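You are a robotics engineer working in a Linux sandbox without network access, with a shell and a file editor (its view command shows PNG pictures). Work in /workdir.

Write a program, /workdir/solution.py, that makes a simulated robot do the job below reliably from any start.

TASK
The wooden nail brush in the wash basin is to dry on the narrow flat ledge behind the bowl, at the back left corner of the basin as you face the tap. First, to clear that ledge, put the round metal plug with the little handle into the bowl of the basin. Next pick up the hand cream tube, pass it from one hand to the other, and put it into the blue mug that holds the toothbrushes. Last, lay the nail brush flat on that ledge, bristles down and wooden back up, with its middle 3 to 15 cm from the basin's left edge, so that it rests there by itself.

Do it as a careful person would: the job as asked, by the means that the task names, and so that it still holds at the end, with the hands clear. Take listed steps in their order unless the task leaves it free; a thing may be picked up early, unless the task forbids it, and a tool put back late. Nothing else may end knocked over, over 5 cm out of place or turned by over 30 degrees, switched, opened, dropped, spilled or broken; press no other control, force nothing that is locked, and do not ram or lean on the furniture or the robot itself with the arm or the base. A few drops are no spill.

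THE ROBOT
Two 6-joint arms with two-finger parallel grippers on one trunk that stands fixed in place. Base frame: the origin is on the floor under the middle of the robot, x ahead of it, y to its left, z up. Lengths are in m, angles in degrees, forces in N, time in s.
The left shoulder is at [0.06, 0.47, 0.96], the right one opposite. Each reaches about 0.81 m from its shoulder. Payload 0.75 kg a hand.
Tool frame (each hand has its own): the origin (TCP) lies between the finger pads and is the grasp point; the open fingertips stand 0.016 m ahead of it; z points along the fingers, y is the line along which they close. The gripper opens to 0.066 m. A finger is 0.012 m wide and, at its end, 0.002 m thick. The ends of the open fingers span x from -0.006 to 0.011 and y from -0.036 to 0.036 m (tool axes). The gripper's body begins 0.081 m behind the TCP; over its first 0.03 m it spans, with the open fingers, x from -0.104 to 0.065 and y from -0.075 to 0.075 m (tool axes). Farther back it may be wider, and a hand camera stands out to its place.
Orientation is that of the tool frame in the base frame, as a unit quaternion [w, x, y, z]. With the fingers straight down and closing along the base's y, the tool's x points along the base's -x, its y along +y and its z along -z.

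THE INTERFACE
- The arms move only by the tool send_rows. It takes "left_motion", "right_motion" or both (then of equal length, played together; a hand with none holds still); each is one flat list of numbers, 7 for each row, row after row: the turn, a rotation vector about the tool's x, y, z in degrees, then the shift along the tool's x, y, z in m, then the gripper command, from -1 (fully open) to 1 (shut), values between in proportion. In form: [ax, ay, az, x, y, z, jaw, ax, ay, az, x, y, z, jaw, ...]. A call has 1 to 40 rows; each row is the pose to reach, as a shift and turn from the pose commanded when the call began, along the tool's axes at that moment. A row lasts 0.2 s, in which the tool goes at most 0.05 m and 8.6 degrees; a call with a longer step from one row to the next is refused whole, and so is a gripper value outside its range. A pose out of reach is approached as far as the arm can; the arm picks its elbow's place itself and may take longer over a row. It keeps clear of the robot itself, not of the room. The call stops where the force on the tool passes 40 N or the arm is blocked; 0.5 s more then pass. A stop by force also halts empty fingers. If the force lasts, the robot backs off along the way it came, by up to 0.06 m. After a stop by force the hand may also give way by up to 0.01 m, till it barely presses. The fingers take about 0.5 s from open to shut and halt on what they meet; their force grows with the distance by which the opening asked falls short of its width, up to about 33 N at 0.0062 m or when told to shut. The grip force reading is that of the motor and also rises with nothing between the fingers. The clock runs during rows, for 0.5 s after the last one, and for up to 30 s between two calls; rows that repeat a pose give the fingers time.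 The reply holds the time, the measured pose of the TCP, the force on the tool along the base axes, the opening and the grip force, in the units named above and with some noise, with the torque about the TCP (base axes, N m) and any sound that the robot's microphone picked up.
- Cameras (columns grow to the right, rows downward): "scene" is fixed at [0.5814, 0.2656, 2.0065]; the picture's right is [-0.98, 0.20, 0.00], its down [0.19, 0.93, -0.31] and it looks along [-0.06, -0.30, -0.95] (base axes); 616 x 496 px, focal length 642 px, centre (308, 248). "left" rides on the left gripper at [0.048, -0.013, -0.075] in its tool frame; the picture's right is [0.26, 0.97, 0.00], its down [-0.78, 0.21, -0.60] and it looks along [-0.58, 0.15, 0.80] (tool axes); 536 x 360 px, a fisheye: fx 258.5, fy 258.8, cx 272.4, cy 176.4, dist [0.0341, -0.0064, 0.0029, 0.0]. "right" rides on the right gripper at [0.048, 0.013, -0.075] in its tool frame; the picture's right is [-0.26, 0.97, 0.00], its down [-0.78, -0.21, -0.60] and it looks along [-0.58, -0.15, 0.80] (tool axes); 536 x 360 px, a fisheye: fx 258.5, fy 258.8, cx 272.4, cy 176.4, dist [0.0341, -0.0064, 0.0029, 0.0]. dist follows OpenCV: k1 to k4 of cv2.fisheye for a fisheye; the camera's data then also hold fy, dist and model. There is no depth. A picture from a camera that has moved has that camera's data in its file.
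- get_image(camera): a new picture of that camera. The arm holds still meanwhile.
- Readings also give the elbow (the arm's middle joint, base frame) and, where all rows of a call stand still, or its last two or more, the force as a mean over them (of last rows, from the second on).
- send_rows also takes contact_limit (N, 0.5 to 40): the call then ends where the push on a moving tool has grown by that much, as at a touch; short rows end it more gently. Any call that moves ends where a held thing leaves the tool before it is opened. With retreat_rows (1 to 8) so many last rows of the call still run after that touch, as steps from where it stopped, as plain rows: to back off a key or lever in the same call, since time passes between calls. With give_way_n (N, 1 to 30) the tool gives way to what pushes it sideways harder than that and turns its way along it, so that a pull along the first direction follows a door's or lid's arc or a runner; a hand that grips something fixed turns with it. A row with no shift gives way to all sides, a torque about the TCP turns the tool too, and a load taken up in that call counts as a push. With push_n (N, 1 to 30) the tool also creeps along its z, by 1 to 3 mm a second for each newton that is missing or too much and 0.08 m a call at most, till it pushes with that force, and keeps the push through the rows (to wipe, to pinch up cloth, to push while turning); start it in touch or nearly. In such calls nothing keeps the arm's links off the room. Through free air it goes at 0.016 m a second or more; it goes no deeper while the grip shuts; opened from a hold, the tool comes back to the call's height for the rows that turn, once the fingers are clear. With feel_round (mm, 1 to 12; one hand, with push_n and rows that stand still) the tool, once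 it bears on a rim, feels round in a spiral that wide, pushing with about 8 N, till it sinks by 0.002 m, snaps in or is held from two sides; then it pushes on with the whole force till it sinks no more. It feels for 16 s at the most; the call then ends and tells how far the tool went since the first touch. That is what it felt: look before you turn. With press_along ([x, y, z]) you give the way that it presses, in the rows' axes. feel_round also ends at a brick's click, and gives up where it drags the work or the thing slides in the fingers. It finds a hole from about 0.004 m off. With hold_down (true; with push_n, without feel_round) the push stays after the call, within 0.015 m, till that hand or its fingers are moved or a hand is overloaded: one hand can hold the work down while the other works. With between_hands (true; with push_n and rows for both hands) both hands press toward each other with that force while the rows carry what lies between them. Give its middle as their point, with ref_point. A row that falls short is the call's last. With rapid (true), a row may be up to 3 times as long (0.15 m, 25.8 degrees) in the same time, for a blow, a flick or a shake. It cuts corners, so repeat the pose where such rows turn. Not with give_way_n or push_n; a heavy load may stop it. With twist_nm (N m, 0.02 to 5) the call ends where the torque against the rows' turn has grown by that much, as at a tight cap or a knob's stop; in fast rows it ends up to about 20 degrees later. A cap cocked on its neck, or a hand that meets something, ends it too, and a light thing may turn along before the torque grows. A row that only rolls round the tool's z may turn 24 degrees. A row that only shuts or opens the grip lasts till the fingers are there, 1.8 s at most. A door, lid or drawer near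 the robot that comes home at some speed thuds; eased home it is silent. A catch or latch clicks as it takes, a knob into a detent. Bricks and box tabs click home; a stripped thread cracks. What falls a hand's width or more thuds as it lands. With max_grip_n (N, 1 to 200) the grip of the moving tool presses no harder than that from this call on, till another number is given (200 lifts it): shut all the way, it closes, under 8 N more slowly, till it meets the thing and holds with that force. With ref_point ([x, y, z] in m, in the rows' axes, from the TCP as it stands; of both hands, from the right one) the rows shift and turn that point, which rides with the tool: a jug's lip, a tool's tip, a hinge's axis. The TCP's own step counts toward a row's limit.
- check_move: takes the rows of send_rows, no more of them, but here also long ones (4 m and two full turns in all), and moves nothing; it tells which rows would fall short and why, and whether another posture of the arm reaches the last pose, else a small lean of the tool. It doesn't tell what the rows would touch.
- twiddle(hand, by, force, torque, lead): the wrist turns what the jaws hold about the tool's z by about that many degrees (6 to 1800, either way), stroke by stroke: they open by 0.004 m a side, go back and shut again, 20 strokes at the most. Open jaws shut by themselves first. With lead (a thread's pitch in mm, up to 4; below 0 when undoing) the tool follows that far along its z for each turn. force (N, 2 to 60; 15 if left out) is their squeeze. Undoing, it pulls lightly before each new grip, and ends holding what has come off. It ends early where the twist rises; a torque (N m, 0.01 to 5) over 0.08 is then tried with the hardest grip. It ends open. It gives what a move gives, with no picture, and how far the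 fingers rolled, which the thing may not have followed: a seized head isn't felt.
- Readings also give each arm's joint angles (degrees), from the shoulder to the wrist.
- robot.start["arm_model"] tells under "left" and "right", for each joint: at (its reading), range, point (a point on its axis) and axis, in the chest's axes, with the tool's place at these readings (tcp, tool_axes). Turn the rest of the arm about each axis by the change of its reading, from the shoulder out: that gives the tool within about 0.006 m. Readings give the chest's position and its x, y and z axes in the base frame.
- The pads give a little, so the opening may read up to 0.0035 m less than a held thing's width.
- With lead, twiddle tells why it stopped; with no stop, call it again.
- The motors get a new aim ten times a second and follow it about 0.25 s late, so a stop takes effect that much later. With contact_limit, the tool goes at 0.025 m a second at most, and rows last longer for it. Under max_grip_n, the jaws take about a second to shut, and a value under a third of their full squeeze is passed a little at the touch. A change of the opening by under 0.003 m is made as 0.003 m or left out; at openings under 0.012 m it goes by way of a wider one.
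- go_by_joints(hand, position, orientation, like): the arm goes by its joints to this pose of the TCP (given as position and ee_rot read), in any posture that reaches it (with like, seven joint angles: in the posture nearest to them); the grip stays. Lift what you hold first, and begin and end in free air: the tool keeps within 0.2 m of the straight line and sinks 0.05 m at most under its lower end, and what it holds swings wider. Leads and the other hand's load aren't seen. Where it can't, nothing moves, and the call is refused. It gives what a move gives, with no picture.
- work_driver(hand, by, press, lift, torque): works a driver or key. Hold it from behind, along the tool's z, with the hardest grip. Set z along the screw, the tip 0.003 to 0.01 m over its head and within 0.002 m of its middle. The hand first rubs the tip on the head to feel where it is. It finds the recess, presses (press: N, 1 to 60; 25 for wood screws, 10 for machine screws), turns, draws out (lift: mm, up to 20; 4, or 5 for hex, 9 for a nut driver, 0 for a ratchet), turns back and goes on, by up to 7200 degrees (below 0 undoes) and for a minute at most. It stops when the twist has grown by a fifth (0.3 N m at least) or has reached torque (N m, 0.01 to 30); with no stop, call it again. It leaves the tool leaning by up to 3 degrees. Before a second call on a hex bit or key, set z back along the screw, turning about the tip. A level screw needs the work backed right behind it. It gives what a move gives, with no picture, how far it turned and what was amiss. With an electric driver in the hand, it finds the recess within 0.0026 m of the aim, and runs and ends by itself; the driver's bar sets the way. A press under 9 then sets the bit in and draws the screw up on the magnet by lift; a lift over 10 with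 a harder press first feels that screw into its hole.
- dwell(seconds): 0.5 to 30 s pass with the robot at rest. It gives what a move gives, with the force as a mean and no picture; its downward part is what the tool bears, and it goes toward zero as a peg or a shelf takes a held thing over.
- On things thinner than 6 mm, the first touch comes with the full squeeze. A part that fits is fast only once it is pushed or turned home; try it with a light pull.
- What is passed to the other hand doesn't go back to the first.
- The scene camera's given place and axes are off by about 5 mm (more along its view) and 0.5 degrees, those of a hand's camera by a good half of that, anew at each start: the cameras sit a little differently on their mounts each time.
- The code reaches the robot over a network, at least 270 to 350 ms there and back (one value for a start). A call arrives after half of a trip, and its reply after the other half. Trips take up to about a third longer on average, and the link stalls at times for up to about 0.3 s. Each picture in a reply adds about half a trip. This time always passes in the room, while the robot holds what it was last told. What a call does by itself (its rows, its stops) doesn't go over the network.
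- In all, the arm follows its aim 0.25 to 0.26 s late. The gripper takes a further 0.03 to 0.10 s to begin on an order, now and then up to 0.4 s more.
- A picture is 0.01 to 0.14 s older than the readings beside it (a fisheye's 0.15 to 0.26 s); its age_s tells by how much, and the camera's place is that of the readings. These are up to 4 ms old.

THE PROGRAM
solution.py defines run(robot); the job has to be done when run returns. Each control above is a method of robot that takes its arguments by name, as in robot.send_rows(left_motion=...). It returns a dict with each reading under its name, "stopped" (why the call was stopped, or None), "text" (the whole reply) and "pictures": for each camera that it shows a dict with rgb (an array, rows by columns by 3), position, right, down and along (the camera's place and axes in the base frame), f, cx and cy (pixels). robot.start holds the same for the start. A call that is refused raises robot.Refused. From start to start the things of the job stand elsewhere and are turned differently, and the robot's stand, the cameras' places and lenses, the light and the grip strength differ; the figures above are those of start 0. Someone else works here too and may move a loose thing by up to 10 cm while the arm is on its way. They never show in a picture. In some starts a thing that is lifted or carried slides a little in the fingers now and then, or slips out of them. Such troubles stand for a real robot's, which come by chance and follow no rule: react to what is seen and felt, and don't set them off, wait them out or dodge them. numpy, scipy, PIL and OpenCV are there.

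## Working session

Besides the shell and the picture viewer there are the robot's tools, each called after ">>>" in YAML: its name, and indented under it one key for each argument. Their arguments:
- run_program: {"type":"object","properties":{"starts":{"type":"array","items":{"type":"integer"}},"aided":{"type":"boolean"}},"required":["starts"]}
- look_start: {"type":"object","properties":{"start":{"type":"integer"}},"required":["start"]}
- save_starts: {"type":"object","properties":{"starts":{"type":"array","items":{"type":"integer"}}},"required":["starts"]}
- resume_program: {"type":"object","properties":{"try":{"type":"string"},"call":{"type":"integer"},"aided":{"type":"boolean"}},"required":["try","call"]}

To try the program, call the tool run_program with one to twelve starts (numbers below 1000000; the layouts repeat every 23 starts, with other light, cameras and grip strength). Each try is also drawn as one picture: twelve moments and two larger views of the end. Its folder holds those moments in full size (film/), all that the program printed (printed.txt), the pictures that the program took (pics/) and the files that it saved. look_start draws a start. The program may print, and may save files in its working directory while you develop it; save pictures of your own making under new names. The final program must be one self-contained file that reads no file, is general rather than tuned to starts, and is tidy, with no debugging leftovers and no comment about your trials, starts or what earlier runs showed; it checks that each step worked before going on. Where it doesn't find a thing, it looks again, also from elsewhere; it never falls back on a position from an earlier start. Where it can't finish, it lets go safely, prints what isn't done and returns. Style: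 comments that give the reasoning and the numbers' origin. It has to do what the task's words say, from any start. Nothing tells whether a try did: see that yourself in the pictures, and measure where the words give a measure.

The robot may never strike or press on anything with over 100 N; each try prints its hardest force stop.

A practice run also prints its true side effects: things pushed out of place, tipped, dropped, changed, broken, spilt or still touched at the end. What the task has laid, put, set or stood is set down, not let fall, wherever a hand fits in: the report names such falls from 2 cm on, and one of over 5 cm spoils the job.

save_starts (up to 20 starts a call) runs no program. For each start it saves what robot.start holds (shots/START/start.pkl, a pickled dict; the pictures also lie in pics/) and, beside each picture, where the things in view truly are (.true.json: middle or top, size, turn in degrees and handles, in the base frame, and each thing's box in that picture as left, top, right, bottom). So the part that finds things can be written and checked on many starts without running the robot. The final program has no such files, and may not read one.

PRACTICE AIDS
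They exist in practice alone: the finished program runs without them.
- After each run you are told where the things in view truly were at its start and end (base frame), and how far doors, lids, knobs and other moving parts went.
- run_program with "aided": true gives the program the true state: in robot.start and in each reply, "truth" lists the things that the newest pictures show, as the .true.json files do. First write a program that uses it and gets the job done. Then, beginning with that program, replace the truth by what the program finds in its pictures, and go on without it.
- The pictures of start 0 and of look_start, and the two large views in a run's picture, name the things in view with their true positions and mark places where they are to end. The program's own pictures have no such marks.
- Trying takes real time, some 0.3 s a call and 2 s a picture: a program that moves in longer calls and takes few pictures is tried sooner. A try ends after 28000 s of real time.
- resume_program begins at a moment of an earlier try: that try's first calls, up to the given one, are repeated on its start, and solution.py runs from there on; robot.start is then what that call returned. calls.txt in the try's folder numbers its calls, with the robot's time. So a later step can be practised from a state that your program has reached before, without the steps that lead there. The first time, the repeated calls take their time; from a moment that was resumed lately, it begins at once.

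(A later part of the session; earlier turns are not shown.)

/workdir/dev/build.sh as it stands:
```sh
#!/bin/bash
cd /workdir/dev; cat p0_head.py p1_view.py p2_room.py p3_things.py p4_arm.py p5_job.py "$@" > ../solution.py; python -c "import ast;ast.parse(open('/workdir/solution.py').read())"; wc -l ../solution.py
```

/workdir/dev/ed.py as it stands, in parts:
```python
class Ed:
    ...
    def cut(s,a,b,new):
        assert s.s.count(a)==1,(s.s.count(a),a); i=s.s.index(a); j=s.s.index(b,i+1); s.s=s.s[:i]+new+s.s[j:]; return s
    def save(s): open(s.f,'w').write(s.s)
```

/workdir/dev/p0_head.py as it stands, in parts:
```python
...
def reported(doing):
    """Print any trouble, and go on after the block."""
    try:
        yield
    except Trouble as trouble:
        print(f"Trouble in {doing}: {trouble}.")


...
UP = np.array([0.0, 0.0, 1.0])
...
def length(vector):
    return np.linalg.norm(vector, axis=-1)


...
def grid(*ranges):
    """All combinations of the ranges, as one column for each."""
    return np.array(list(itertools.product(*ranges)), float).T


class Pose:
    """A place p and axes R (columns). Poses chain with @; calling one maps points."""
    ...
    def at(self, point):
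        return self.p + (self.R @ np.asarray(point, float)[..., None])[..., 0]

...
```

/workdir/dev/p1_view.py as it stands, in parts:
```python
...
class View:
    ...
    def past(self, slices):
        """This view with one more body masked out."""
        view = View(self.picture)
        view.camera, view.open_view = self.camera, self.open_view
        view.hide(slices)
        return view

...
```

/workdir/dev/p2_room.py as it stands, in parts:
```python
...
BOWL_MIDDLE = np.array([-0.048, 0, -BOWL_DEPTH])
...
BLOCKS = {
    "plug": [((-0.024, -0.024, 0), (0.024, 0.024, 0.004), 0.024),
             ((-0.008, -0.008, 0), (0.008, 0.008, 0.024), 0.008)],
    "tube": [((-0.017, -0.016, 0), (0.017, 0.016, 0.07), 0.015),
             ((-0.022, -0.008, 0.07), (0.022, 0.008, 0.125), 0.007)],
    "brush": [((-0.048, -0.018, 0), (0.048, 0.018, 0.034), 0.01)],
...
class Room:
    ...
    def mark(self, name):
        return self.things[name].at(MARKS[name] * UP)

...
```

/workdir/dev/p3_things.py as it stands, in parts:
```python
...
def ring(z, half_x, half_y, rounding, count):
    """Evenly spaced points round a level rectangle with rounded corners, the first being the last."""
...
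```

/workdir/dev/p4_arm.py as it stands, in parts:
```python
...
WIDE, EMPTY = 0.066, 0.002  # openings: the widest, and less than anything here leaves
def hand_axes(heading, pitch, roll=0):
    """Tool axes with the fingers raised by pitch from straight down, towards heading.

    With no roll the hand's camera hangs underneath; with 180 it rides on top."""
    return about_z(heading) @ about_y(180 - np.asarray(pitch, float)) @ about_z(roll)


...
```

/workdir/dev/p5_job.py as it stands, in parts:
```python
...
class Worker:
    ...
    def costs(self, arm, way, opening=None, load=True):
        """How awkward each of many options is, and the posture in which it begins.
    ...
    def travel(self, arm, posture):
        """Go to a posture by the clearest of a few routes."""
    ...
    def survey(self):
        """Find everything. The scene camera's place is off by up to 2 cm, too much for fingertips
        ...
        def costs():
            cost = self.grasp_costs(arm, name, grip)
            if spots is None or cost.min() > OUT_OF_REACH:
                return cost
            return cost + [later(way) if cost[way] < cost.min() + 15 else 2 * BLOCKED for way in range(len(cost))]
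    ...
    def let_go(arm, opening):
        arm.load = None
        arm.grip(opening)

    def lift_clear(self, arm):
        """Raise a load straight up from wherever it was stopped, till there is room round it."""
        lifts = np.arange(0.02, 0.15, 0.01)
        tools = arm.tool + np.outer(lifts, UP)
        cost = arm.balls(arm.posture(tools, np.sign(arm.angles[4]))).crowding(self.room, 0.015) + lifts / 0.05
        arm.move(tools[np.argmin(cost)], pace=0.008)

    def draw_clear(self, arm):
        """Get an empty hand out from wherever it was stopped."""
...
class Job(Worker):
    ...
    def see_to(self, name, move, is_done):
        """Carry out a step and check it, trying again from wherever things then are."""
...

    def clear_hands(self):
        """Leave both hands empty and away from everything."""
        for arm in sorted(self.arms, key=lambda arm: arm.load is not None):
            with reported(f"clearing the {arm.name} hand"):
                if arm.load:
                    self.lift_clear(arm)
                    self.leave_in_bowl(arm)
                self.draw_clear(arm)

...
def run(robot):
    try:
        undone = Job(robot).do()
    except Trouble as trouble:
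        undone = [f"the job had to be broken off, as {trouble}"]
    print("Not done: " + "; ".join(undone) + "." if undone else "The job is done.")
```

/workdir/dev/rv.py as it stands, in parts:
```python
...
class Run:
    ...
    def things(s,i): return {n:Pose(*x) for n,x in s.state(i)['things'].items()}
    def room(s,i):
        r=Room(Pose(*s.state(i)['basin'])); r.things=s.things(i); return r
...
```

```bash
cd /workdir/dev; cat p4_arm.py p2_room.py
```

```text
# ---------------------------------------------------------------- arms

# From the arm model: link lengths, the upper arm's bend, and the joints' ranges.
UPPER_ARM, FOREARM, HAND, BEND = 0.3059, 0.3, 0.2, 11.3
LOWEST = np.array([-175, -104, 2, -175, -105, -175])
HIGHEST = np.array([175, 70, 178, 175, 126, 175])
# Measured on free moves: a joint rests SAG past its aim, give or take PLAY of friction. At the
# shoulder both grow with the arm's weight, by so much for each metre that the wrist is out.
SAG = np.array([0, 0.1, 0.3, 0, 0.15, 0])
PLAY = np.array([0.2, 0.2, 0.53, 0.22, 0.3, 0.2])
PER_METRE = np.array([0, 2.1, 0, 0, 0, 0])
STRAIGHT_WRIST = 13  # within this of a straight wrist, rows no longer settle how the wrist rolls
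WIDE, EMPTY = 0.066, 0.002  # openings: the widest, and less than anything here leaves


def hand_axes(heading, pitch, roll=0):
    """Tool axes with the fingers raised by pitch from straight down, towards heading.

    With no roll the hand's camera hangs underneath; with 180 it rides on top."""
    return about_z(heading) @ about_y(180 - np.asarray(pitch, float)) @ about_z(roll)


class Arm:
    """One arm: its kinematics, its readings and its moves."""

    def __init__(self, robot, name):
        self.robot, self.name = robot, name
        self.side = 1 if name == "left" else -1
        self.shoulder = np.array([0.06, 0.47 * self.side, 0.96])
        self.camera = np.array([0.048, -0.013 * self.side, -0.075])  # in the tool frame
        # The left arm counts its three rolling joints the other way round.
        self.signs = np.array([-self.side, 1, 1, -self.side, 1, -self.side])
        # Only the right hand works with its camera on top, which needs the wrist bent either way.
        self.bends = (1,) if name == "left" else (1, -1)
        self.slack = np.zeros(6)  # where each joint's aim lies within its play, from -1 to 1
        self.jaw = WIDE  # the opening last asked for
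        self.load, self.hold = None, None  # the name of what it holds, and its pose in the tool frame
        self.misreading = np.zeros(6)  # of the joints, as the hand's pictures show it
        self.snags = []  # the tool poses at which it came to grief
        self.other = None  # the other arm
        self.read(robot.start)

    def read(self, reply):
        w, x, y, z = reply[self.name + "_ee_rot"]
        tool = Pose(reply[self.name + "_position"], Rotation.from_quat([x, y, z, w]).as_matrix())
        # The tool's pose is given more finely than the angles are.
        self.reading = self.nearest_posture(tool, self.signs * np.delete(reply[self.name + "_joint angles"], 2))
        self.opening = reply[self.name + "_grip_width"]

    @property
    def angles(self):
        return self.reading + self.misreading

    @property
    def tool(self):
        return self.forward(self.angles)

    def links(self, angles):
        """The poses of the shoulder, elbow, forearm, wrist and tool."""
        waist, shoulder, elbow, forearm, wrist, roll = np.moveaxis(angles, -1, 0)
        chain = [Pose(self.shoulder, about_z(waist) @ about_y(shoulder + BEND))]
        for reach, axes in ((UPPER_ARM, about_y(elbow - BEND)), (0, about_z(forearm)),
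                            (FOREARM, about_y(wrist)), (HAND, about_z(roll))):
            chain.append(chain[-1] @ Pose(reach * UP, axes))
        return chain

    def forward(self, angles):
        return self.links(angles)[-1]

    def balls(self, angles, opening=None, load=True):
        """The forearm, the hand and its load."""
        chain = self.links(angles)
        finger = FINGER_BALLS + [0, (self.opening if opening is None else opening) / 2, 0, 0]
        hand = [finger, finger * [1, -1, 1, 1], GRIPPER_BALLS]
        if self.load and load:
            balls = LOAD_BALLS[self.load]
            hand.append(np.c_[self.hold(balls[:, :3]), balls[:, 3]])
        hand = np.vstack(hand)
        places = np.concatenate([chain[-1](hand[:, :3]), chain[2](np.outer([0.12, 0.18, 0.24], UP))], -2)
        # The fingertips are led by the camera; farther back, the hand's true place is less sure.
        margins = np.clip(0.005 - 0.12 * hand[:, 2], 0.005, 0.015)
        return Balls(places, np.r_[hand[:, 3], [0.04] * 3], np.r_[margins, [0.02] * 3])

    def posture(self, tool, bent):
        """The joint angles for a tool pose, with the wrist bent to one side (+1) or the other (-1)."""
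        wrist = tool.p - HAND * tool.z - self.shoulder
        span = np.clip(length(wrist), 0.1, UPPER_ARM + FOREARM)
        rise = angle_between(wrist, UP)
        upper, lower = (np.degrees(np.arccos(np.clip((a * a + span ** 2 - b * b) / (2 * a * span), -1, 1)))
                        for a, b in ((UPPER_ARM, FOREARM), (FOREARM, UPPER_ARM)))
        rest = np.swapaxes(about_z(heading_of(wrist)) @ about_y(rise + lower), -1, -2) @ tool.R
        return np.stack([heading_of(wrist), rise - upper - BEND, upper + lower + BEND,
                         heading_of(bent * rest[..., 2]), bent * angle_between(rest[..., 2], UP),
                         heading_of(bent * rest[..., 2, :] * [-1, 1, 0])], -1)

    def nearest_posture(self, tool, angles):
        both = [self.posture(tool, bent) for bent in (1, -1)]
        return min(both, key=lambda posture: np.abs(posture - angles).sum())

    @staticmethod
    def strain(angles):
        """Zero for an easy posture, above 1 for one to avoid.

        A stretched elbow reads its own friction as a push of nearly 40 N, which stops the arm."""
        # The forearm and the hand roll far for a small move, so they get a wider margin.
        margin = (np.minimum(angles - LOWEST, HIGHEST - angles) / [1, 1, 1, 3, 1, 3]).min(-1)
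        return ((shortfall(margin, 25) / 17) ** 2 + (shortfall(margin, 7) / 3.5) ** 2
                + (shortfall(angles[..., 2], 58) / 17) ** 4
                + (shortfall(np.abs(angles[..., 4]), 2 * STRAIGHT_WRIST) / STRAIGHT_WRIST) ** 2)

    def call(self, control, **arguments):
        try:
            reply = getattr(self.robot, control)(**arguments)
        except self.robot.Refused as refusal:
            raise Trouble(f"a move of the {self.name} arm was refused: {refusal}")
        if reply["stopped"]:
            self.slack = SAG / PLAY  # a stop sets the aim to where the arm is
            self.slack[1] = 1
        for arm in (self, self.other):
            arm.read(reply)
        for arm in (self, self.other):
            if arm.load and arm.opening < EMPTY:
                load, arm.load = arm.load, None
                raise Trouble(f"the {load} slipped out of the {arm.name} hand")
        if reply["stopped"]:
            self.snags.append(self.tool)
            raise Trouble(f"the {self.name} arm was stopped: {reply['stopped']}")

    def send(self, rows, **options):
        flat = [float(value) for row in rows for value in (*row, 1 - 2 * self.jaw / WIDE)]
        self.call("send_rows", **{self.name + "_motion": flat}, **options)

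    def grip(self, opening):
        self.jaw = float(np.clip(opening, 0, WIDE))
        self.send(np.zeros((4, 6)))

    def aim_for(self, posture, step=0):
        """The aim that brings the joints to a posture, their last step being this.

        Friction makes a joint that reverses stand still for twice its play, up to 4 cm at the
        tool, so the aim leads by the play. It leads by a little less, to rather fall short."""
        self.slack = np.clip(self.slack + step / 0.08, -1, 1)
        weight = PER_METRE * length((self.links(posture)[3].p - self.shoulder)[:2])
        return posture - self.misreading - SAG - weight + 0.88 * self.slack * (PLAY + weight)

    def play_rows(self, postures):
        """Pass through postures, the first being the present one, a row for each."""
        aims = [self.aim_for(postures[0])]
        for before, after in zip(postures, postures[1:]):
            aim = self.aim_for(after, after - before)
            # Taking up the play gets rows of its own.
            if np.abs(aim - after + before - aims[-1]).max() > 1:
                aims.append(aim - after + before)
            aims.append(aim)
        aims = self.forward(np.array(aims))
        for first in range(0, len(aims.p) - 1, 40):
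            steps = aims[first].inverse() @ aims[first + 1:first + 41]
            self.send(np.c_[turn_of(steps.R), steps.p])

    def line(self, goal, pace):
        """The postures along a straight move of the tool, pace apart."""
        rows = max(length(goal.p - self.tool.p) / pace, length(turn_of(goal.R @ self.tool.R.T)) / 4, 1)
        way = self.tool.line_to(goal, np.linspace(0, 1, int(np.ceil(rows)) + 1))
        postures = [self.angles]
        for tool in way:
            postures.append(self.nearest_posture(tool, postures[-1]))
        return np.array(postures[1:])

    def move(self, goal, pace=0.015, within=None):
        """Go straight to goal; with within, make up what is missing till it is that near."""
        for _ in range(3):
            self.play_rows(self.line(goal, pace))
            if within is None or length(goal.p - self.tool.p) < within:
                break

    def swing(self, corners):
        """Go by the joints through the postures in corners."""
        run = [self.angles]
        for corner in corners:
            dense = self.forward(np.linspace(run[-1], corner, 21))
            rows = max(length(np.diff(dense.p, axis=0)).sum() / 0.02, np.abs(corner - run[-1]).sum() / 7, 1)
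            postures = np.linspace(run[-1], corner, int(np.ceil(rows)) + 1)
            straight = np.abs(postures[:, 4]) < STRAIGHT_WRIST
            for row in range(1, len(postures)):
                if not straight[row - 1:row + 1].any():
                    run.append(postures[row])
                elif not straight[row] or row == len(postures) - 1:
                    self.play_rows(run)
                    self.cross_wrist(postures[row])
                    run = [postures[row]]
        self.play_rows(run)

    def cross_wrist(self, posture):
        """Rows cannot lead through the straight wrist, so the arm takes that bit by its joints."""
        aim = self.forward(self.aim_for(posture, posture - self.angles))
        x, y, z, w = Rotation.from_matrix(aim.R).as_quat().tolist()
        self.call("go_by_joints", hand=self.name, position=aim.p.tolist(), orientation=[w, x, y, z],
                  like=np.insert(self.signs * posture, 2, 0).tolist())


# ---------------------------------------------------------------- cameras

class HandCamera:
    """An arm's camera. Its pictures also show how it sits on its mount and how the arm misreads."""

    def __init__(self, arm, room):
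        self.arm, self.room = arm, room
        self.mount_shift, self.mount_seen = np.zeros(3), 0.45  # less is no proof of a shift
        # The wrist's three joints read some degrees wrong. Measured against things at known places,
        # the first three joints then read wrong so as to make up for part of that.
        self.ways_to_misread = np.array([[-0.33, 0, 0, 1, 0, 0],
                                         [0.13 * arm.side, 0.43, -0.68, 0, 1, 0],
                                         [0, 0, 0, 0, 0, 1]])
        self.lines = []
        self.look(arm.robot.start)

    def look(self, reply=None):
        arm = self.arm
        view = View((reply or arm.robot.get_image(camera=arm.name))["pictures"][arm.name])
        as_read = arm.forward(arm.reading)
        if arm.opening > WIDE - 0.001:
            shift, seen = view.mount_shift(as_read, arm.side)
            if seen > self.mount_seen:
                self.mount_shift, self.mount_seen = shift, seen
        view.camera += as_read.R @ self.mount_shift
        view.hide_fingers(as_read, arm.opening)
        self.square_up(view)
        view.camera = arm.tool @ as_read.inverse() @ view.camera
        return view

    def square_up(self, view):
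        """Find the misreading that best squares all straight edges seen so far with the room.

        Tiles, walls and cupboards run along the basin's axes. The plane through such an edge and
        the camera holds one of these axes, so its normal has no share along that one."""
        normals, sizes = view.lines()
        chain = self.arm.links(self.arm.reading)
        joints = np.array([UP, chain[0].y, chain[1].y, chain[2].z, chain[3].y, chain[4].z])
        change = np.cross(np.radians(self.ways_to_misread @ joints), normals[:, None])
        self.lines.append((normals @ self.room.basin.R, change @ self.room.basin.R, sizes))
        normals, change, sizes = (np.concatenate(column) for column in zip(*self.lines))
        weights = np.minimum(sizes / 30, 2) / np.sqrt(len(self.lines))
        best = np.zeros(3)
        for leeway, spread, crowd in ((0.017, 3, 150), (0.008, 0.75, 60)):
            def agreement(rows):
                miss = np.abs(normals + np.tensordot(rows, change, (1, 1))).min(-1)
                closeness = np.exp(-np.square(miss / np.hypot(leeway, 0.7 / sizes)) / 2)
                return closeness @ weights - np.square(rows / 3).sum(-1) / 2

            best = search(agreement, best, [spread] * 3, rounds=7, crowd=crowd)[0]
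        self.arm.misreading = best @ self.ways_to_misread


# ---------------------------------------------------------------- the room

# The basin's own frame lies in the middle of its top, x towards the wall. Its measures, and
# those of the things, were taken from pictures.
RIM_HEIGHT, BOWL_DEPTH = 0.812, 0.106
BASIN_HALF, BASIN_CORNER = np.array([0.227, 0.299]), 0.05
LEDGE_EDGE, WALL = 0.107, 0.230
BOWL_MIDDLE = np.array([-0.048, 0, -BOWL_DEPTH])
DRAIN = 0.013  # ahead of the bowl's middle
LEFT_LEDGE, RIGHT_LEDGE = np.array([0.16, 0.2, 0]), np.array([0.16, -0.2, 0])
FLOOR_HALF, BOWL_SLOPE = np.array([0.105, 0.21]), 0.5  # its flat floor; run over rise of its sides

# Blocks as (lowest corner, highest corner, rounding of the upright edges).
FIXTURES = [((WALL - 0.006, -2, -1), (1, 2, 2), 0),  # nearer than it is: the arm is stiff that way
            ((0.139, -0.028, 0), (0.195, 0.028, 0.135), 0.027),  # tap
            ((0.048, -0.018, 0.055), (0.19, 0.018, 0.145), 0.01),  # its spout and lever
            ((0.115, 0.325, -0.3), (WALL, 0.45, 0.25), 0.03),  # towel
            ((0.2, 0.42, 0.28), (WALL, 0.58, 0.38), 0),  # light switches
            ((-1, -2, -1), (-0.26, 2, 0.02), 0)]  # the robot's table

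# A thing's frame lies in the middle of its foot, x along its longer side.
BLOCKS = {
    "plug": [((-0.024, -0.024, 0), (0.024, 0.024, 0.004), 0.024),
             ((-0.008, -0.008, 0), (0.008, 0.008, 0.024), 0.008)],
    "tube": [((-0.017, -0.016, 0), (0.017, 0.016, 0.07), 0.015),
             ((-0.022, -0.008, 0.07), (0.022, 0.008, 0.125), 0.007)],
    "brush": [((-0.048, -0.018, 0), (0.048, 0.018, 0.034), 0.01)],
    "soap": [((-0.025, -0.036, 0), (0.025, 0.036, 0.134), 0.02),
             ((-0.045, -0.02, 0.134), (0.018, 0.02, 0.172), 0.01)],
    "mug": [((-0.039, -0.039, 0), (0.039, 0.039, 0.105), 0.039),
            ((-0.013, -0.047, 0.105), (0.013, -0.018, 0.138), 0),  # the toothbrushes lean to the right
            ((-0.013, -0.064, 0.138), (0.013, -0.034, 0.172), 0)]}

# What moves is a set of balls (x, y, z, radius). A finger's y counts outward from its pad.
FINGER_BALLS = np.array([[0.003, 0.002, 0.015, 0.003], [0.003, 0.004, 0.005, 0.006], [0.003, 0.008, -0.008, 0.008],
                         [0.002, 0.012, -0.022, 0.012], [0.003, 0.023, -0.038, 0.021], [-0.003, 0.02, -0.06, 0.02]])
GRIPPER_BALLS = np.array(
    [[x, y, -0.096, 0.018] for x in (-0.024, 0, 0.024) for y in (-0.06, -0.03, 0, 0.03, 0.06)]  # rail
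    + [[x, y, -0.101, 0.022] for x in (-0.058, -0.086) for y in (-0.007, 0.007)]  # housing
    + [[0.048, y, -0.09, 0.022] for y in (-0.008, 0.008)]  # camera
    + [[0, 0, z, 0.042] for z in (-0.135, -0.17, -0.205)])
LOAD_BALLS = {"plug": np.array([[x, y, 0.008, 0.008] for x in (-0.012, 0.012) for y in (-0.012, 0.012)]),
              "tube": np.array([[0, 0, z, 0.016] for z in (0.014, 0.04, 0.065, 0.09, 0.11)]),
              "brush": np.array([[x, 0, 0.018, 0.018] for x in (-0.032, 0, 0.032)])}


def block_gap(points, low, high, rounding):
    """The distance of points from a block; negative inside it."""
    out = np.maximum(low - points, points - high)
    plan = out[..., :2] + rounding
    beside = length(np.maximum(plan, 0)) + np.minimum(plan.max(-1), 0) - rounding
    both = np.stack([beside, out[..., 2]], -1)
    return length(np.maximum(both, 0)) + np.minimum(both.max(-1), 0)


class Balls:
    """A moving body, with the margin that each of its balls should keep."""

    def __init__(self, places, radii, margins):
        self.places, self.radii, self.margins = places, radii, margins

    def distance(self, points):
        return (length(points[..., :, None, :] - self.places[..., None, :, :]) - self.radii).min(-1)

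    def crowding(self, obstacle, wider=0.0):
        """A cost for passing close to the room or another body: 4 for each ball that touches it."""
        margins = self.margins + wider
        return 4 * np.square(shortfall(obstacle.distance(self.places) - self.radii, margins) / margins).sum(-1)


class Room:
    """The basin and where the loose things were last seen, except those in a hand."""

    def __init__(self, basin):
        self.basin = basin
        self.things = {}

    def distance(self, places, but=None):
        local = (places - self.basin.p) @ self.basin.R
        bowl = local - BOWL_MIDDLE
        to_sides = (FLOOR_HALF + BOWL_SLOPE * bowl[..., 2:] - np.abs(bowl[..., :2])).min(-1)
        inside = np.minimum(bowl[..., 2], to_sides / np.hypot(1, BOWL_SLOPE))
        gap = np.maximum(block_gap(local, (*-BASIN_HALF, -1), (*BASIN_HALF, 0), BASIN_CORNER), inside)
        for block in FIXTURES:
            gap = np.minimum(gap, block_gap(local, *block))
        for name, thing in self.things.items():
            local = (places - thing.p) @ thing.R
            for block in BLOCKS[name] if name != but else []:
                gap = np.minimum(gap, block_gap(local, *block))
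        return gap

    @contextmanager
    def supposing(self, name, pose):
        """For the length of the block, a thing lies elsewhere; with None, it is gone."""
        things = self.things
        self.things = {other: thing for other, thing in {**things, name: pose}.items() if thing is not None}
        yield
        self.things = things

    def mark(self, name):
        return self.things[name].at(MARKS[name] * UP)

    def past_others(self, name, view):
        """A view with whatever stands close in front of a thing masked out."""
        mark = self.mark(name)
        for other, thing in self.things.items():
            if length(self.mark(other) - mark) < 0.12 and length(self.mark(other) - view.camera.p) < length(mark - view.camera.p):
                for low, high, rounding in BLOCKS[other]:
                    middle = np.add(low, high) * [0.5, 0.5, 0]
                    view = view.past(thing([middle + ring(z, *(high - middle)[:2], rounding, 12) for z in (low[2], high[2])]))
        return view

    def in_bowl(self, point):
        local = self.basin.inverse().at(point)
        return bool((np.abs(local - BOWL_MIDDLE)[:2] < FLOOR_HALF + 0.045).all() and local[2] < -0.03)

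    def spots(self, name):
        """Points 5 mm apart on all that is free for a thing to lie on: the basin's top and the bowl's floor."""
        x, y = grid(*(np.arange(-half, half, 0.005) for half in BASIN_HALF))
        out = (np.abs(np.c_[x, y] - BOWL_MIDDLE[:2]) - FLOOR_HALF).max(-1)
        spots = self.basin(np.vstack([np.c_[x, y, 0 * x][out > 0.045], np.c_[x, y, 0 * x - BOWL_DEPTH][out < 0.02]]))
        return spots[self.distance(spots + 0.03 * UP, but=name) > -0.002]
```

```bash
cd /workdir/dev; cat p0_head.py | sed -n 1,140p; cat ed.py; cat devwrap.py
```

```text
import itertools
from contextlib import contextmanager
from functools import cache, cached_property, partial
from typing import NamedTuple

import cv2
import numpy as np
from scipy.spatial.transform import Rotation


class Trouble(Exception):
    """A step did not go as it should."""


@contextmanager
def reported(doing):
    """Print any trouble, and go on after the block."""
    try:
        yield
    except Trouble as trouble:
        print(f"Trouble in {doing}: {trouble}.")


# ---------------------------------------------------------------- geometry
# Lengths are in m and angles in degrees. Nearly everything takes whole arrays of cases at once.

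UP = np.array([0.0, 0.0, 1.0])


def turn(vector):
    """Rotation matrices for rotation vectors."""
    matrices = Rotation.from_rotvec(np.array(vector, float).reshape(-1, 3), degrees=True).as_matrix()
    return matrices.reshape(np.shape(vector) + (3,))


def turn_of(matrix):
    return Rotation.from_matrix(matrix).as_rotvec(degrees=True)


def about_x(angle):
    return turn(np.multiply.outer(angle, [1, 0, 0]))


def about_y(angle):
    return turn(np.multiply.outer(angle, [0, 1, 0]))


def about_z(angle):
    return turn(np.multiply.outer(angle, UP))


def length(vector):
    return np.linalg.norm(vector, axis=-1)


def unit(vector):
    return vector / (length(vector)[..., None] + 1e-12)


def angle_between(a, b):
    return np.degrees(np.arccos(np.clip((unit(a) * unit(b)).sum(-1), -1, 1)))


def heading_of(vector):
    return np.degrees(np.arctan2(vector[..., 1], vector[..., 0]))


def wrap(angle, period=360):
    return (angle + period / 2) % period - period / 2


def shortfall(value, wanted):
    return np.maximum(wanted - value, 0)


def grid(*ranges):
    """All combinations of the ranges, as one column for each."""
    return np.array(list(itertools.product(*ranges)), float).T


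class Pose:
    """A place p and axes R (columns). Poses chain with @; calling one maps points."""

    def __init__(self, p=(0, 0, 0), R=np.eye(3)):
        cases = np.broadcast_shapes(np.shape(p)[:-1], np.shape(R)[:-2])
        self.p = np.broadcast_to(p, cases + (3,)).astype(float)
        self.R = np.broadcast_to(R, cases + (3, 3)).astype(float)
        self.x, self.y, self.z = np.moveaxis(self.R, -1, 0)

    def __matmul__(self, other):
        return Pose(self.at(other.p), self.R @ other.R)

    def __add__(self, shift):
        return Pose(self.p + shift, self.R)

    def __getitem__(self, index):
        return Pose(self.p[index], self.R[index])

    def __call__(self, points):
        return np.asarray(points, float) @ np.swapaxes(self.R, -1, -2) + self.p[..., None, :]

    def at(self, point):
        return self.p + (self.R @ np.asarray(point, float)[..., None])[..., 0]

    def inverse(self):
        back = Pose(R=np.swapaxes(self.R, -1, -2))
        return back + back.at(-self.p)

    def line_to(self, goal, shares):
        swing = turn_of(goal.R @ self.R.T)
        return Pose(self.p + np.outer(shares, goal.p - self.p), turn(np.outer(shares, swing)) @ self.R)


def search(score, start, spread, rounds=18, crowd=150):
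    """Maximise score (rows of numbers -> values) by drawing ever closer round the best fifth."""
    random = np.random.default_rng(0)
    mean, cover = np.array(start, float), np.diag(np.square(np.array(spread, float)))
    best, best_value = mean, score(mean[None])[0]
    floor = cover * 1e-6
    for _ in range(rounds):
        rows = mean + random.standard_normal((crowd, len(mean))) @ np.linalg.cholesky(cover + floor).T
        values = score(rows)
        order = np.argsort(-values)[:crowd // 5]
        if values[order[0]] > best_value:
            best, best_value = rows[order[0]], values[order[0]]
        weights = np.log(len(order) + 1) - np.log(np.arange(1, len(order) + 1))
        weights /= weights.sum()
        steps = rows[order] - mean
        cover = 0.3 * cover + 0.7 * (steps.T * weights) @ steps
        mean = mean + weights @ steps
    return best, best_value
class Ed:
    def __init__(s,f): s.f='/workdir/dev/'+f; s.s=open(s.f).read()
    def rep(s,a,b,n=1):
        assert s.s.count(a)>=1 and (n==0 or s.s.count(a)==n),(s.s.count(a),a); s.s=s.s.replace(a,b); return s
    def cut(s,a,b,new):
        assert s.s.count(a)==1,(s.s.count(a),a); i=s.s.index(a); j=s.s.index(b,i+1); s.s=s.s[:i]+new+s.s[j:]; return s
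    def save(s): open(s.f,'w').write(s.s)


# ---- dev only
import pickle as _pickle, traceback as _tb, sys as _sys
class Logged:
    def __init__(s, robot):
        s._r = robot; s.start = robot.start; s.Refused = robot.Refused; s.log = [('start', robot.start)]; s.job = None
    def __getattr__(s, n):
        def f(**k):
            names = []; fr = _sys._getframe(1)
            while fr: 
                names.append(fr.f_code.co_name); me = fr.f_locals.get('self')
                if isinstance(me, Job): s.job = me
                fr = fr.f_back
            tag = '/'.join(x for x in names[::-1] if x not in ('<module>', 'run', '_run', 'do', 'see_to', 'call', 'send', 'play_rows', 'look', '<genexpr>', '<lambda>', 'f', 'g', 'main'))
            j = s.job; state = j and dict(things={a: (b.p, b.R) for a, b in j.room.things.items()}, basin=(j.room.basin.p, j.room.basin.R), scene=j.scene_shift.copy(),
                arms={a.name: dict(mis=a.misreading, mount=j.cameras[a].mount_shift, load=a.load, hold=a.hold and (a.hold.p, a.hold.R)) for a in (j.left, j.right)})
            r = getattr(s._r, n)(**k); r['args'] = (n, k); r['state'] = state; s.log.append((tag.split('_run_code/')[-1], r)); return r
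        return f
_run = run
def run(robot):
    robot = Logged(robot)
    try: _run(robot)
    except Exception: print(_tb.format_exc()[-900:])
    finally: _pickle.dump(robot.log, open('log.pkl', 'wb'))
```

```bash
cd /workdir/dev; cat > /tmp/e.py <<'EOF'
import sys; sys.path.insert(0,'/workdir/dev')
from ed import Ed
e=Ed('p5_job.py')
e.cut('    def clear_hands(self):','\n\ndef run(robot):','''    def drop_in_bowl(self, arm):
        """The last resort: open the hand as low over the bowl's middle as it can get."""
        height, heading, pitch, roll = grid(np.arange(0.02, 0.2, 0.01), range(-180, 180, 30), (0, 20, 40), (0, 180))
        tools = Pose(self.room.basin.at(BOWL_MIDDLE) + np.outer(height, UP), hand_axes(heading, pitch, roll))
        cost, postures = self.costs(arm, [tools], WIDE)
        self.travel(arm, postures[np.argmin(cost + height / 0.005)])
        self.let_go(arm, WIDE)

    def clear_hands(self):
        """Leave both hands empty and away from everything."""
        for arm in sorted(self.arms, key=lambda arm: arm.load is not None):
            for get_rid in (self.leave_in_bowl, self.drop_in_bowl):
                if arm.load:
                    with reported(f"emptying the {arm.name} hand"):
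                        self.lift_clear(arm)
                        get_rid(arm)
            with reported(f"clearing the {arm.name} hand"):
                self.draw_clear(arm)

    def do(self):
        """Returns the steps that are not done."""
        steps = (("plug", self.move_plug, self.plug_is_in_bowl, "in the bowl"),
                 ("tube", self.move_tube, self.tube_is_in_mug, "in the mug"),
                 ("brush", self.move_brush, self.brush_is_on_ledge, "flat on the ledge"))
        self.survey()
        for name, move, is_done, _ in steps:
            if not self.see_to(name, move, is_done):
                self.clear_hands()
        self.clear_hands()
        return [f"the {name} is not {place}" for name, _, is_done, place in steps
                if name not in self.room.things or not is_done()]
''')
e.save()
e=Ed('p2_room.py')
e.cut('        mark = self.mark(name)\n        for other, thing in self.things.items():','        return view\n','''        mark, eye = self.mark(name), view.camera.p
        for other, thing in self.things.items():
            if length(self.mark(other) - mark) < 0.12 and length(self.mark(other) - eye) < length(mark - eye):
                for low, high, rounding in BLOCKS[other]:
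                    middle = np.add(low, high) * [0.5, 0.5, 0]
                    ends = [middle + ring(z, *(high - middle)[:2], rounding, 12) for z in (low[2], high[2])]
                    view = view.past(thing(ends))
''')
e.save()
EOF
python /tmp/e.py; ./build.sh devwrap.py; cat p3_things.py
```

```text
1844 ../solution.py


# ---------------------------------------------------------------- what things look like
# A look is a list of parts. For each of many poses, a part tells how much of it a picture bears
# out and how much of it should be in sight, both in units of about four pixels of outline.


def ring(z, half_x, half_y, rounding, count):
    """Evenly spaced points round a level rectangle with rounded corners, the first being the last."""
    angles = np.radians(np.linspace(0, 90, 9) + np.arange(0, 360, 90)[:, None])
    corners = np.array([[1, 1], [-1, 1], [-1, -1], [1, -1]]) * [half_x - rounding, half_y - rounding]
    arcs = corners[:, None] + rounding * np.stack([np.cos(angles), np.sin(angles)], -1)
    points = np.vstack([[half_x, 0], *arcs, [half_x, 0]])
    way = np.r_[0, np.cumsum(length(np.diff(points, axis=0)))]
    x, y = (np.interp(np.linspace(0, way[-1], count + 1), way, column) for column in points.T)
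    return np.c_[x, y, np.full(count + 1, z)]


def edge_evidence(view, poses, lines, shown, pixel, blur):
    """How well the picture's edges run along those strokes of some lines that are shown."""
    lines = [view.project(line) for line in lines]
    first, last = np.hstack([line[:, :-1] for line in lines]), np.hstack([line[:, 1:] for line in lines])
    middle, (right, down) = (first + last) / 2, np.moveaxis(unit(last - first), -1, 0)
    grain = view.read("grain", middle, blur) * np.hypot(1, blur / 1.2)  # blurring flattens a thin edge
    agreement = grain[..., 0] * (right ** 2 - down ** 2) + grain[..., 1] * 2 * right * down
    # A pose must gain nothing merely by being nearer, and so longer in the picture.
    size = length(last - first) * shown / 4 * (view.pixel_size(poses.p) / pixel)[:, None]
    return (size * np.minimum(agreement, 1.3)).sum(-1), (size * view.read("open_view", middle)).sum(-1)


class Contour:
    """An edge that is always in sight."""

    def __init__(self, points):
        self.points = points

    def evidence(self, view, poses, pixel, blur):
        return edge_evidence(view, poses, [poses(self.points)], 1, pixel, blur)


class Drum:
    """The edges of a cylinder round the thing's axis: its two rims and its two flanks."""

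    def __init__(self, radius, low, high):
        self.radius, self.low, self.high = radius, low, high
        self.rims = [ring(z, radius, radius, radius, 28) for z in (low, high)]
        self.flank = np.linspace([radius, 0, low], [radius, 0, high], 2 + int(4 * (high - low) / radius))

    def evidence(self, view, poses, pixel, blur):
        eye = poses.inverse().at(view.camera.p)
        # Of the farther rim only the near side shows, and only if it lies some pixels from the other.
        apart = np.clip((self.high - self.low) / pixel * length(unit(eye)[:, :2]) / 2 - 1, 0, 1)
        near_side = apart[:, None] * (eye[:, :2] @ self.rims[0][1:, :2].T > self.radius ** 2)
        shown = [np.where(whole, 1, near_side) for whole in (eye[:, 2:] < self.low, eye[:, 2:] > self.high)]
        lines = [poses(rim) for rim in self.rims]
        grazing = np.degrees(np.arccos(np.minimum(self.radius / length(eye[:, :2]), 1)))
        for side in (-1, 1):
            lines.append((poses @ Pose(R=about_z(heading_of(eye) + side * grazing)))(self.flank))
            shown.append(np.ones((len(eye), len(self.flank) - 1)))
        return edge_evidence(view, poses, lines, np.hstack(shown), pixel, blur)


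class Stripe:
    """A narrow coloured stripe across the thing's axis, which ends where the thing does."""

    def __init__(self, colour, z, half_length, width):
        self.colour, self.z, self.width = colour, z, width
        along = np.linspace(-1.3, 1.3, 40)
        self.points = np.c_[along * half_length, 0 * along, 0 * along + z]
        self.weights = np.where(np.abs(along) < 1, 1, -1) * 2 * half_length / 30

    def evidence(self, view, poses, pixel, blur):
        blur = np.hypot(blur, self.width / pixel / 4)  # so that its middle stands out
        pixels = view.project(poses(self.points))
        votes = view.read(self.colour, pixels, blur) * np.hypot(1, 2 * blur * pixel / self.width)
        size = self.weights / pixel / 2
        return votes @ size, view.read("open_view", pixels) @ np.maximum(size, 0)


class Skin:
    """A surface of one colour, through sections (z, half x, half y, rounding) from the foot up.

    counts tells what a pixel counts that has the colour, and one that lacks it."""

    def __init__(self, colour, *sections, counts=(1, -1)):
        self.colour, self.sections, self.counts = colour, np.array(sections, float), counts

    @cache
    def bits(self, millimetres):
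        """The middles of bits of the surface of about that size, and their areas as outward vectors."""
        spacing = millimetres / 1000
        count = 4 * int(1 + self.sections[:, 1:3].sum(1).max() / spacing)
        way = np.r_[0, np.cumsum(np.ceil(length(np.diff(self.sections[:, [0, 2]], axis=0)) / spacing))]
        rings = np.array([ring(*(np.interp(step, way, column) for column in self.sections.T), count)
                          for step in np.arange(way[-1] + 1)])
        a, b, c, d = rings[:-1, :-1], rings[:-1, 1:], rings[1:, 1:], rings[1:, :-1]
        return (a + b + c + d).reshape(-1, 3) / 4, np.cross(c - a, d - b).reshape(-1, 3) / 2

    def evidence(self, view, poses, pixel, blur):
        points, areas = self.bits(max(round(2500 * blur * pixel), 4 if self.counts == WITHOUT else 2))
        eye = poses.inverse().at(view.camera.p)
        facing = np.maximum(eye @ areas.T - (points * areas).sum(-1), 0)
        distance = np.sqrt(np.square(eye).sum(-1)[:, None] - 2 * eye @ points.T + np.square(points).sum(-1))
        # The pixels that each bit covers, over the breadth of the whole in pixels.
        size = facing / distance ** 3 * view.focal[0] ** 2 * pixel / np.sqrt(length(areas).sum() / 4)
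        pixels = view.project(poses(points))
        votes = view.read(self.colour, pixels, blur) @ self.counts
        return (size * votes).sum(-1), (size * view.read("open_view", pixels)).sum(-1) * max(self.counts[0], 0)


WITHOUT, PARTLY_HIDDEN = (-1, 0), (1, -0.3)

CRIMP = Stripe("greenish", 0.123, 0.022, 0.004)
BAND_SECTIONS = (0.021, 0.0155, 0.0155, 0.0155), (0.043, 0.017, 0.0145, 0.0145)
GREEN_BAND = Skin("green", *BAND_SECTIONS)
LOOKS = {
    # Its glossy outside mirrors the white basin; only its mouth is always dark.
    "mug": [Skin("navy", (0.103, 0.038, 0.038, 0.038), (0.103, 0, 0, 0)), Drum(0.038, 0, 0.104)],
    # The liquid in the dispenser, under its white pump.
    "soap": [Skin("sky_blue", (0.005, 0.021, 0.03, 0.02), (0.05, 0.021, 0.03, 0.02), (0.05, 0, 0.01, 0),
                  counts=PARTLY_HIDDEN)],
    # Chrome has no colour of its own, so the plug shows by the edges of its disc and its knob.
    "plug": [Drum(0.0237, 0, 0.0045), Drum(0.008, 0.018, 0.0235)],
    # White, standing on its cap, with a green band above the cap and a green crimp.
    "tube": [GREEN_BAND,
             Skin("green", (0.047, 0.017, 0.014, 0.014), (0.115, 0.021, 0.002, 0.002), counts=WITHOUT),
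             Drum(0.0145, 0, 0.018), CRIMP],
    # The smooth wooden back, and the pale bristles under it. Seen end on, they let the wood show through.
    "brush": [Skin("wood", (0.014, 0.0455, 0.016, 0.009), (0.018, 0.0475, 0.018, 0.011),
                   (0.030, 0.0475, 0.018, 0.011), (0.034, 0.044, 0.015, 0.008), (0.034, 0.03, 0, 0)),
              Skin("speckled", (0.034, 0.036, 0.008, 0.005), (0.034, 0.03, 0, 0), counts=WITHOUT),
              Skin("wood", (0, 0.04, 0.012, 0.005), (0.009, 0.04, 0.012, 0.005), counts=WITHOUT),
              Skin("speckled", (0.003, 0.03, 0, 0), (0.003, 0.039, 0.012, 0.005), counts=(0.5, -1))]}
BASIN_LOOK = [Contour(ring(-0.003, *BASIN_HALF, BASIN_CORNER, 240))]  # its edge is rounded off
# The hand that holds the tube by its crimp looks down along it, and so sees the glossy band pale.
PALE_BAND = Skin("pale_green", *BAND_SECTIONS, counts=(2, -1))
TUBE_SLICES = np.array([ring(*section, 12) for section in (
    (0, 0.0145, 0.0145, 0.0145), *BAND_SECTIONS, (0.075, 0.02, 0.011, 0.011), (0.125, 0.022, 0.001, 0.001))])

ROUND = ("plug", "mug", "soap")  # their turn about the upright does not matter
# The height of a thing's mark, the middle of what shows it best.
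MARKS = {"plug": 0.0045, "tube": 0.032, "brush": 0.024, "mug": 0.103, "soap": 0.03}
# The share of a look that is borne out lies above this for the thing, and below for anything else.
CONVINCING = {"plug": 0.42, "tube": 0.35, "brush": 0.45, "mug": 0.25, "soap": 0.15}


def fallen(name, height, tilt):
    return Pose(height * UP, about_x(tilt)) @ Pose(-MARKS[name] * UP)


# How a thing can lie, upright first: its pose over the point of the surface beneath its mark.
RESTS = {"plug": [Pose(), fallen("plug", 0.0185, 129)],  # on the edges of its disc and its knob
         "tube": [Pose(), fallen("tube", 0.0145, 98)],  # on its shoulder and its crimp
         "brush": [Pose(), fallen("brush", 0.018, 90), fallen("brush", 0.01, 180)],
         "mug": [Pose()], "soap": [Pose()]}


def evidence(look, views, poses, detail):
    """The evidence of all parts in all views, blurred to a size of detail."""
    total = np.zeros((2, len(poses.p)))
    for view in views:
        pixel = view.pixel_size(poses.p.mean(0))
        for part in look:
            # The measures are good to half a millimetre, so finer pixels tell no more.
            for row, amount in zip(total, part.evidence(view, poses, pixel, max(detail / pixel, 0.5))):
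                row += amount * min(pixel / 0.0005, 1)
    return total


def borne_out(look, views, pose):
    """The share of what should be in sight that the views bear out; little, if little is in sight."""
    shown, in_sight = evidence(look, views, pose[None], 0.0006)[:, 0]
    return shown / (in_sight + 6)


def fit(look, views, guess, shift, swing, height=0.0, axes=np.eye(3)):
    """The pose that suits the views best, if guess is good to about shift and swing along some axes.

    The swing is about the point of the thing's axis at that height."""
    def poses(rows):
        place = guess.at(height * UP) + (rows[:, :3] * shift) @ axes.T
        return Pose(place, turn((rows[:, 3:] * swing) @ axes.T) @ guess.R) @ Pose(-height * UP)

    best = np.zeros(6)
    for detail, width, rounds in ((0.002, 1, 8), (0.0006, 0.3, 10)):
        best = search(lambda rows: evidence(look, views, poses(rows), detail)[0] - np.square(rows).sum(-1) / 2,
                      best, [width] * 6, rounds)[0]
    return poses(best[None])[0]


def lies_upright(thing):
    return angle_between(thing.z, UP) < 20


def refit(name, view, guess):
    """The pose of a thing that lies near guess, and how well the view bears it out."""
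    upright = lies_upright(guess)
    lean = 1.5 if upright else 6  # what has fallen over may lie against the bowl's side
    spin = 0 if upright and name in ROUND else 15
    # The mug shows only from above, where its height would trade against its place.
    rise = 0 if name == "mug" else 0.004
    thing = fit(LOOKS[name], [view], guess, (0.008, 0.008, rise), (lean, lean, spin), MARKS[name])
    return thing, borne_out(LOOKS[name], [view], thing)


def locate(name, view, spots, decoys):
    """Search a view for a thing that lies on one of the spots, but at no decoy; None if it does not show."""
    look = LOOKS[name]
    best, best_share = None, CONVINCING[name]
    for rest in RESTS[name]:
        upright = lies_upright(rest)
        pixels = view.project(spots + rest.at(MARKS[name] * UP))[None]
        promise = view.read("open_view", pixels)[0]
        if view.fisheye is not None:
            promise *= length(spots - view.camera.p) < 0.6  # farther off, a thing is too few pixels
        if isinstance(look[0], Skin):
            promise *= view.read(look[0].colour, pixels, 1.5)[0, :, 0]
            promise[np.argsort(-promise)[250:]] = 0
        near = spots[promise > 0.2]
        if not len(near):
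            continue
        headings = range(0, 360, 15) if not upright else [0] if name in ROUND else range(0, 180, 15)
        rough = [Pose(near, about_z(heading)) @ rest for heading in headings]
        values = np.array([evidence(look, [view], poses, 0.003)[0] for poses in rough])
        for _ in range(4):
            row, column = np.unravel_index(np.argmax(values), values.shape)
            values[:, length(near - near[column]) < 0.015] = -np.inf
            guess = rough[row][column]
            thing, share = refit(name, view, guess)
            if angle_between(thing.z, guess.z) > 22 or abs(thing.p[2] - guess.p[2]) > 0.025:
                continue  # it could not rest like that
            share -= 0 if upright else 0.1  # upright is the likelier
            if name == "plug":  # seen edge on, a disc would pass for any straight edge
                share *= min(abs(thing.z @ unit(view.camera.p - thing.p)) / 0.45, 1)
            if share > best_share and all(length(thing.at(MARKS[name] * UP) - place) > 0.02 for place in decoys):
                best, best_share = thing, share
    return best


def locate_basin(view):
    """Search the scene camera's view for a basin that stands before the robot."""
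    x, y = grid(np.arange(0.42, 0.61, 0.005), np.arange(-0.25, 0.3, 0.005))
    rough = [Pose(np.c_[x, y, 0 * x + RIM_HEIGHT], about_z(yaw)) for yaw in (-4, -2, 0, 2, 4)]
    values = np.array([evidence(BASIN_LOOK, [view], poses, 0.004)[0] for poses in rough])
    row, column = np.unravel_index(np.argmax(values), values.shape)
    basin = fit(BASIN_LOOK, [view], rough[row][column], (0.01, 0.01, 0), (0, 0, 1.5))
    if borne_out(BASIN_LOOK, [view], basin) < 0.45:
        raise Trouble("the basin does not show")
    return basin
```

```bash
cd /workdir/dev; ./build.sh devwrap.py; grep -n "drop_in_bowl" p5_job.py; ls /workdir; cat an.py | head -70
```

```text
1844 ../solution.py
831:    def drop_in_bowl(self, arm):
842:            for get_rid in (self.leave_in_bowl, self.drop_in_bowl):
dev
pics
runs
shots
solution.py
start0
"""an.py PREFIX.. : compact account of runs (needs aided truth for errors)"""
from rv import *
from common import tr
NAMES={'plug':'plug','tube':'cream tube','brush':'nail brush','mug':'toothbrush mug','soap':'soap dispenser'}
MID={'plug':.012,'tube':.0625,'brush':.017,'mug':.0525,'soap':.067}
f3=lambda v:'(%s)'%','.join('%.0f'%x for x in np.array(v)*1000)
def account(run):
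    R=Run(run); out=[]; last={}; fmax=0; was={'left':None,'right':None}; lastopen={}; heldc={}; prev={}
    for i,(tag,r) in enumerate(R.L):
        if not i or R.state(i+1) is None or i==len(R.L)-1: continue
        A=R.arms(i); th=R.things(i+1); T=tr(r) if r.get('truth') else {}
        if r.get('stopped'): out.append(f'{i}:STOP {tag[-30:]} {r["stopped"][:70]}')
        for h,a in A.items():
            if a.load and was[h]==a.load and abs(a.opening-lastopen[h])>.0015 and 'let_go' not in tag: out.append(f'{i}:{h[0]} w{lastopen[h]*1000:.0f}>{a.opening*1000:.0f}')
            if a.load and not was[h]: out.append(f'{i}:{h[0]}+{a.load[0]}{a.opening*1000:.0f}')
            was[h]=a.load; lastopen[h]=a.opening
        for n,full in NAMES.items():
            if full not in T: continue
            c=np.array(T[full]['centre']); hs=[a for a in R.arms(i,i).values() if a.load==n]
            if hs and A[hs[-1].name].load==n:
                a=hs[-1]; l=a.forward(a.reading).inverse().at(c); k=(n,a.name)
                if k in heldc and length(l-heldc[k])>.005: out.append(f'{i}:{n} SLID{f3(l-heldc[k])} {tag.split("/")[1][:9]}')
                heldc[k]=l; last[n]=None
            else:
                for k in [k for k in heldc if k[0]==n]:
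                    del heldc[k]
                    if 'let_go' in tag and 'pass' not in tag: out.append(f'{i}:{n} fell{f3(c-prev[n])} tilt{T[full]["tilt"]}')
                    elif 'pass' not in tag: out.append(f'{i}:{n} LOST at{f3(c)} tilt{T[full]["tilt"]} {tag[-40:]}')
                if last.get(n) is not None and length(c-last[n][0])>.0035 and 'take/grip' not in tag and 'pass_tube' not in tag: out.append(f'{last[n][1]}-{i}:{n} MOVED{f3(c-last[n][0])} tilt{T[full]["tilt"]:.0f} {"/".join(tag.split("/")[-2:])}')
                last[n]=c,i
            prev[n]=c
        if not r['pictures']: continue
        j=i+1
        while j<len(R.L)-1 and R.L[j][1]['pictures']: j+=1
        A=R.arms(i,j); th=R.things(j); nxt=R.L[j][0]
        for n,full in NAMES.items():
            if full not in T: continue
            c=np.array(T[full]['centre']); holder=next((a for a in A.values() if a.load==n),None); held=holder or any(x['load']==n for x in R.state(i)['arms'].values())
            if holder:
                e=(holder.tool@holder.hold).at(MID[n]*UP)-c
                if 'check_h' in tag and holder.name in r['pictures']:
                    if length(e)>.007: out.append(f'{i}:held {n} err{f3(e)}')
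            else:
                if n in th and nxt.endswith('take/grip/send') or n in th and nxt.endswith('take/grip'):
                    if f'move_{n}' in tag and 'offered' not in tag and length(th[n].at(MID[n]*UP)-c)>.005: out.append(f'{i}:grasp {n} err{f3(th[n].at(MID[n]*UP)-c)}')
    print(run,' '.join(sorted(out,key=lambda s:int(s.split(':')[0].split('-')[-1]))))
if __name__=='__main__':
    for p in sys.argv[1:]:
        for d in sorted(glob.glob(f'/workdir/runs/{p}*' if '_' not in p else f'/workdir/runs/{p}')): account(os.path.basename(d))
```

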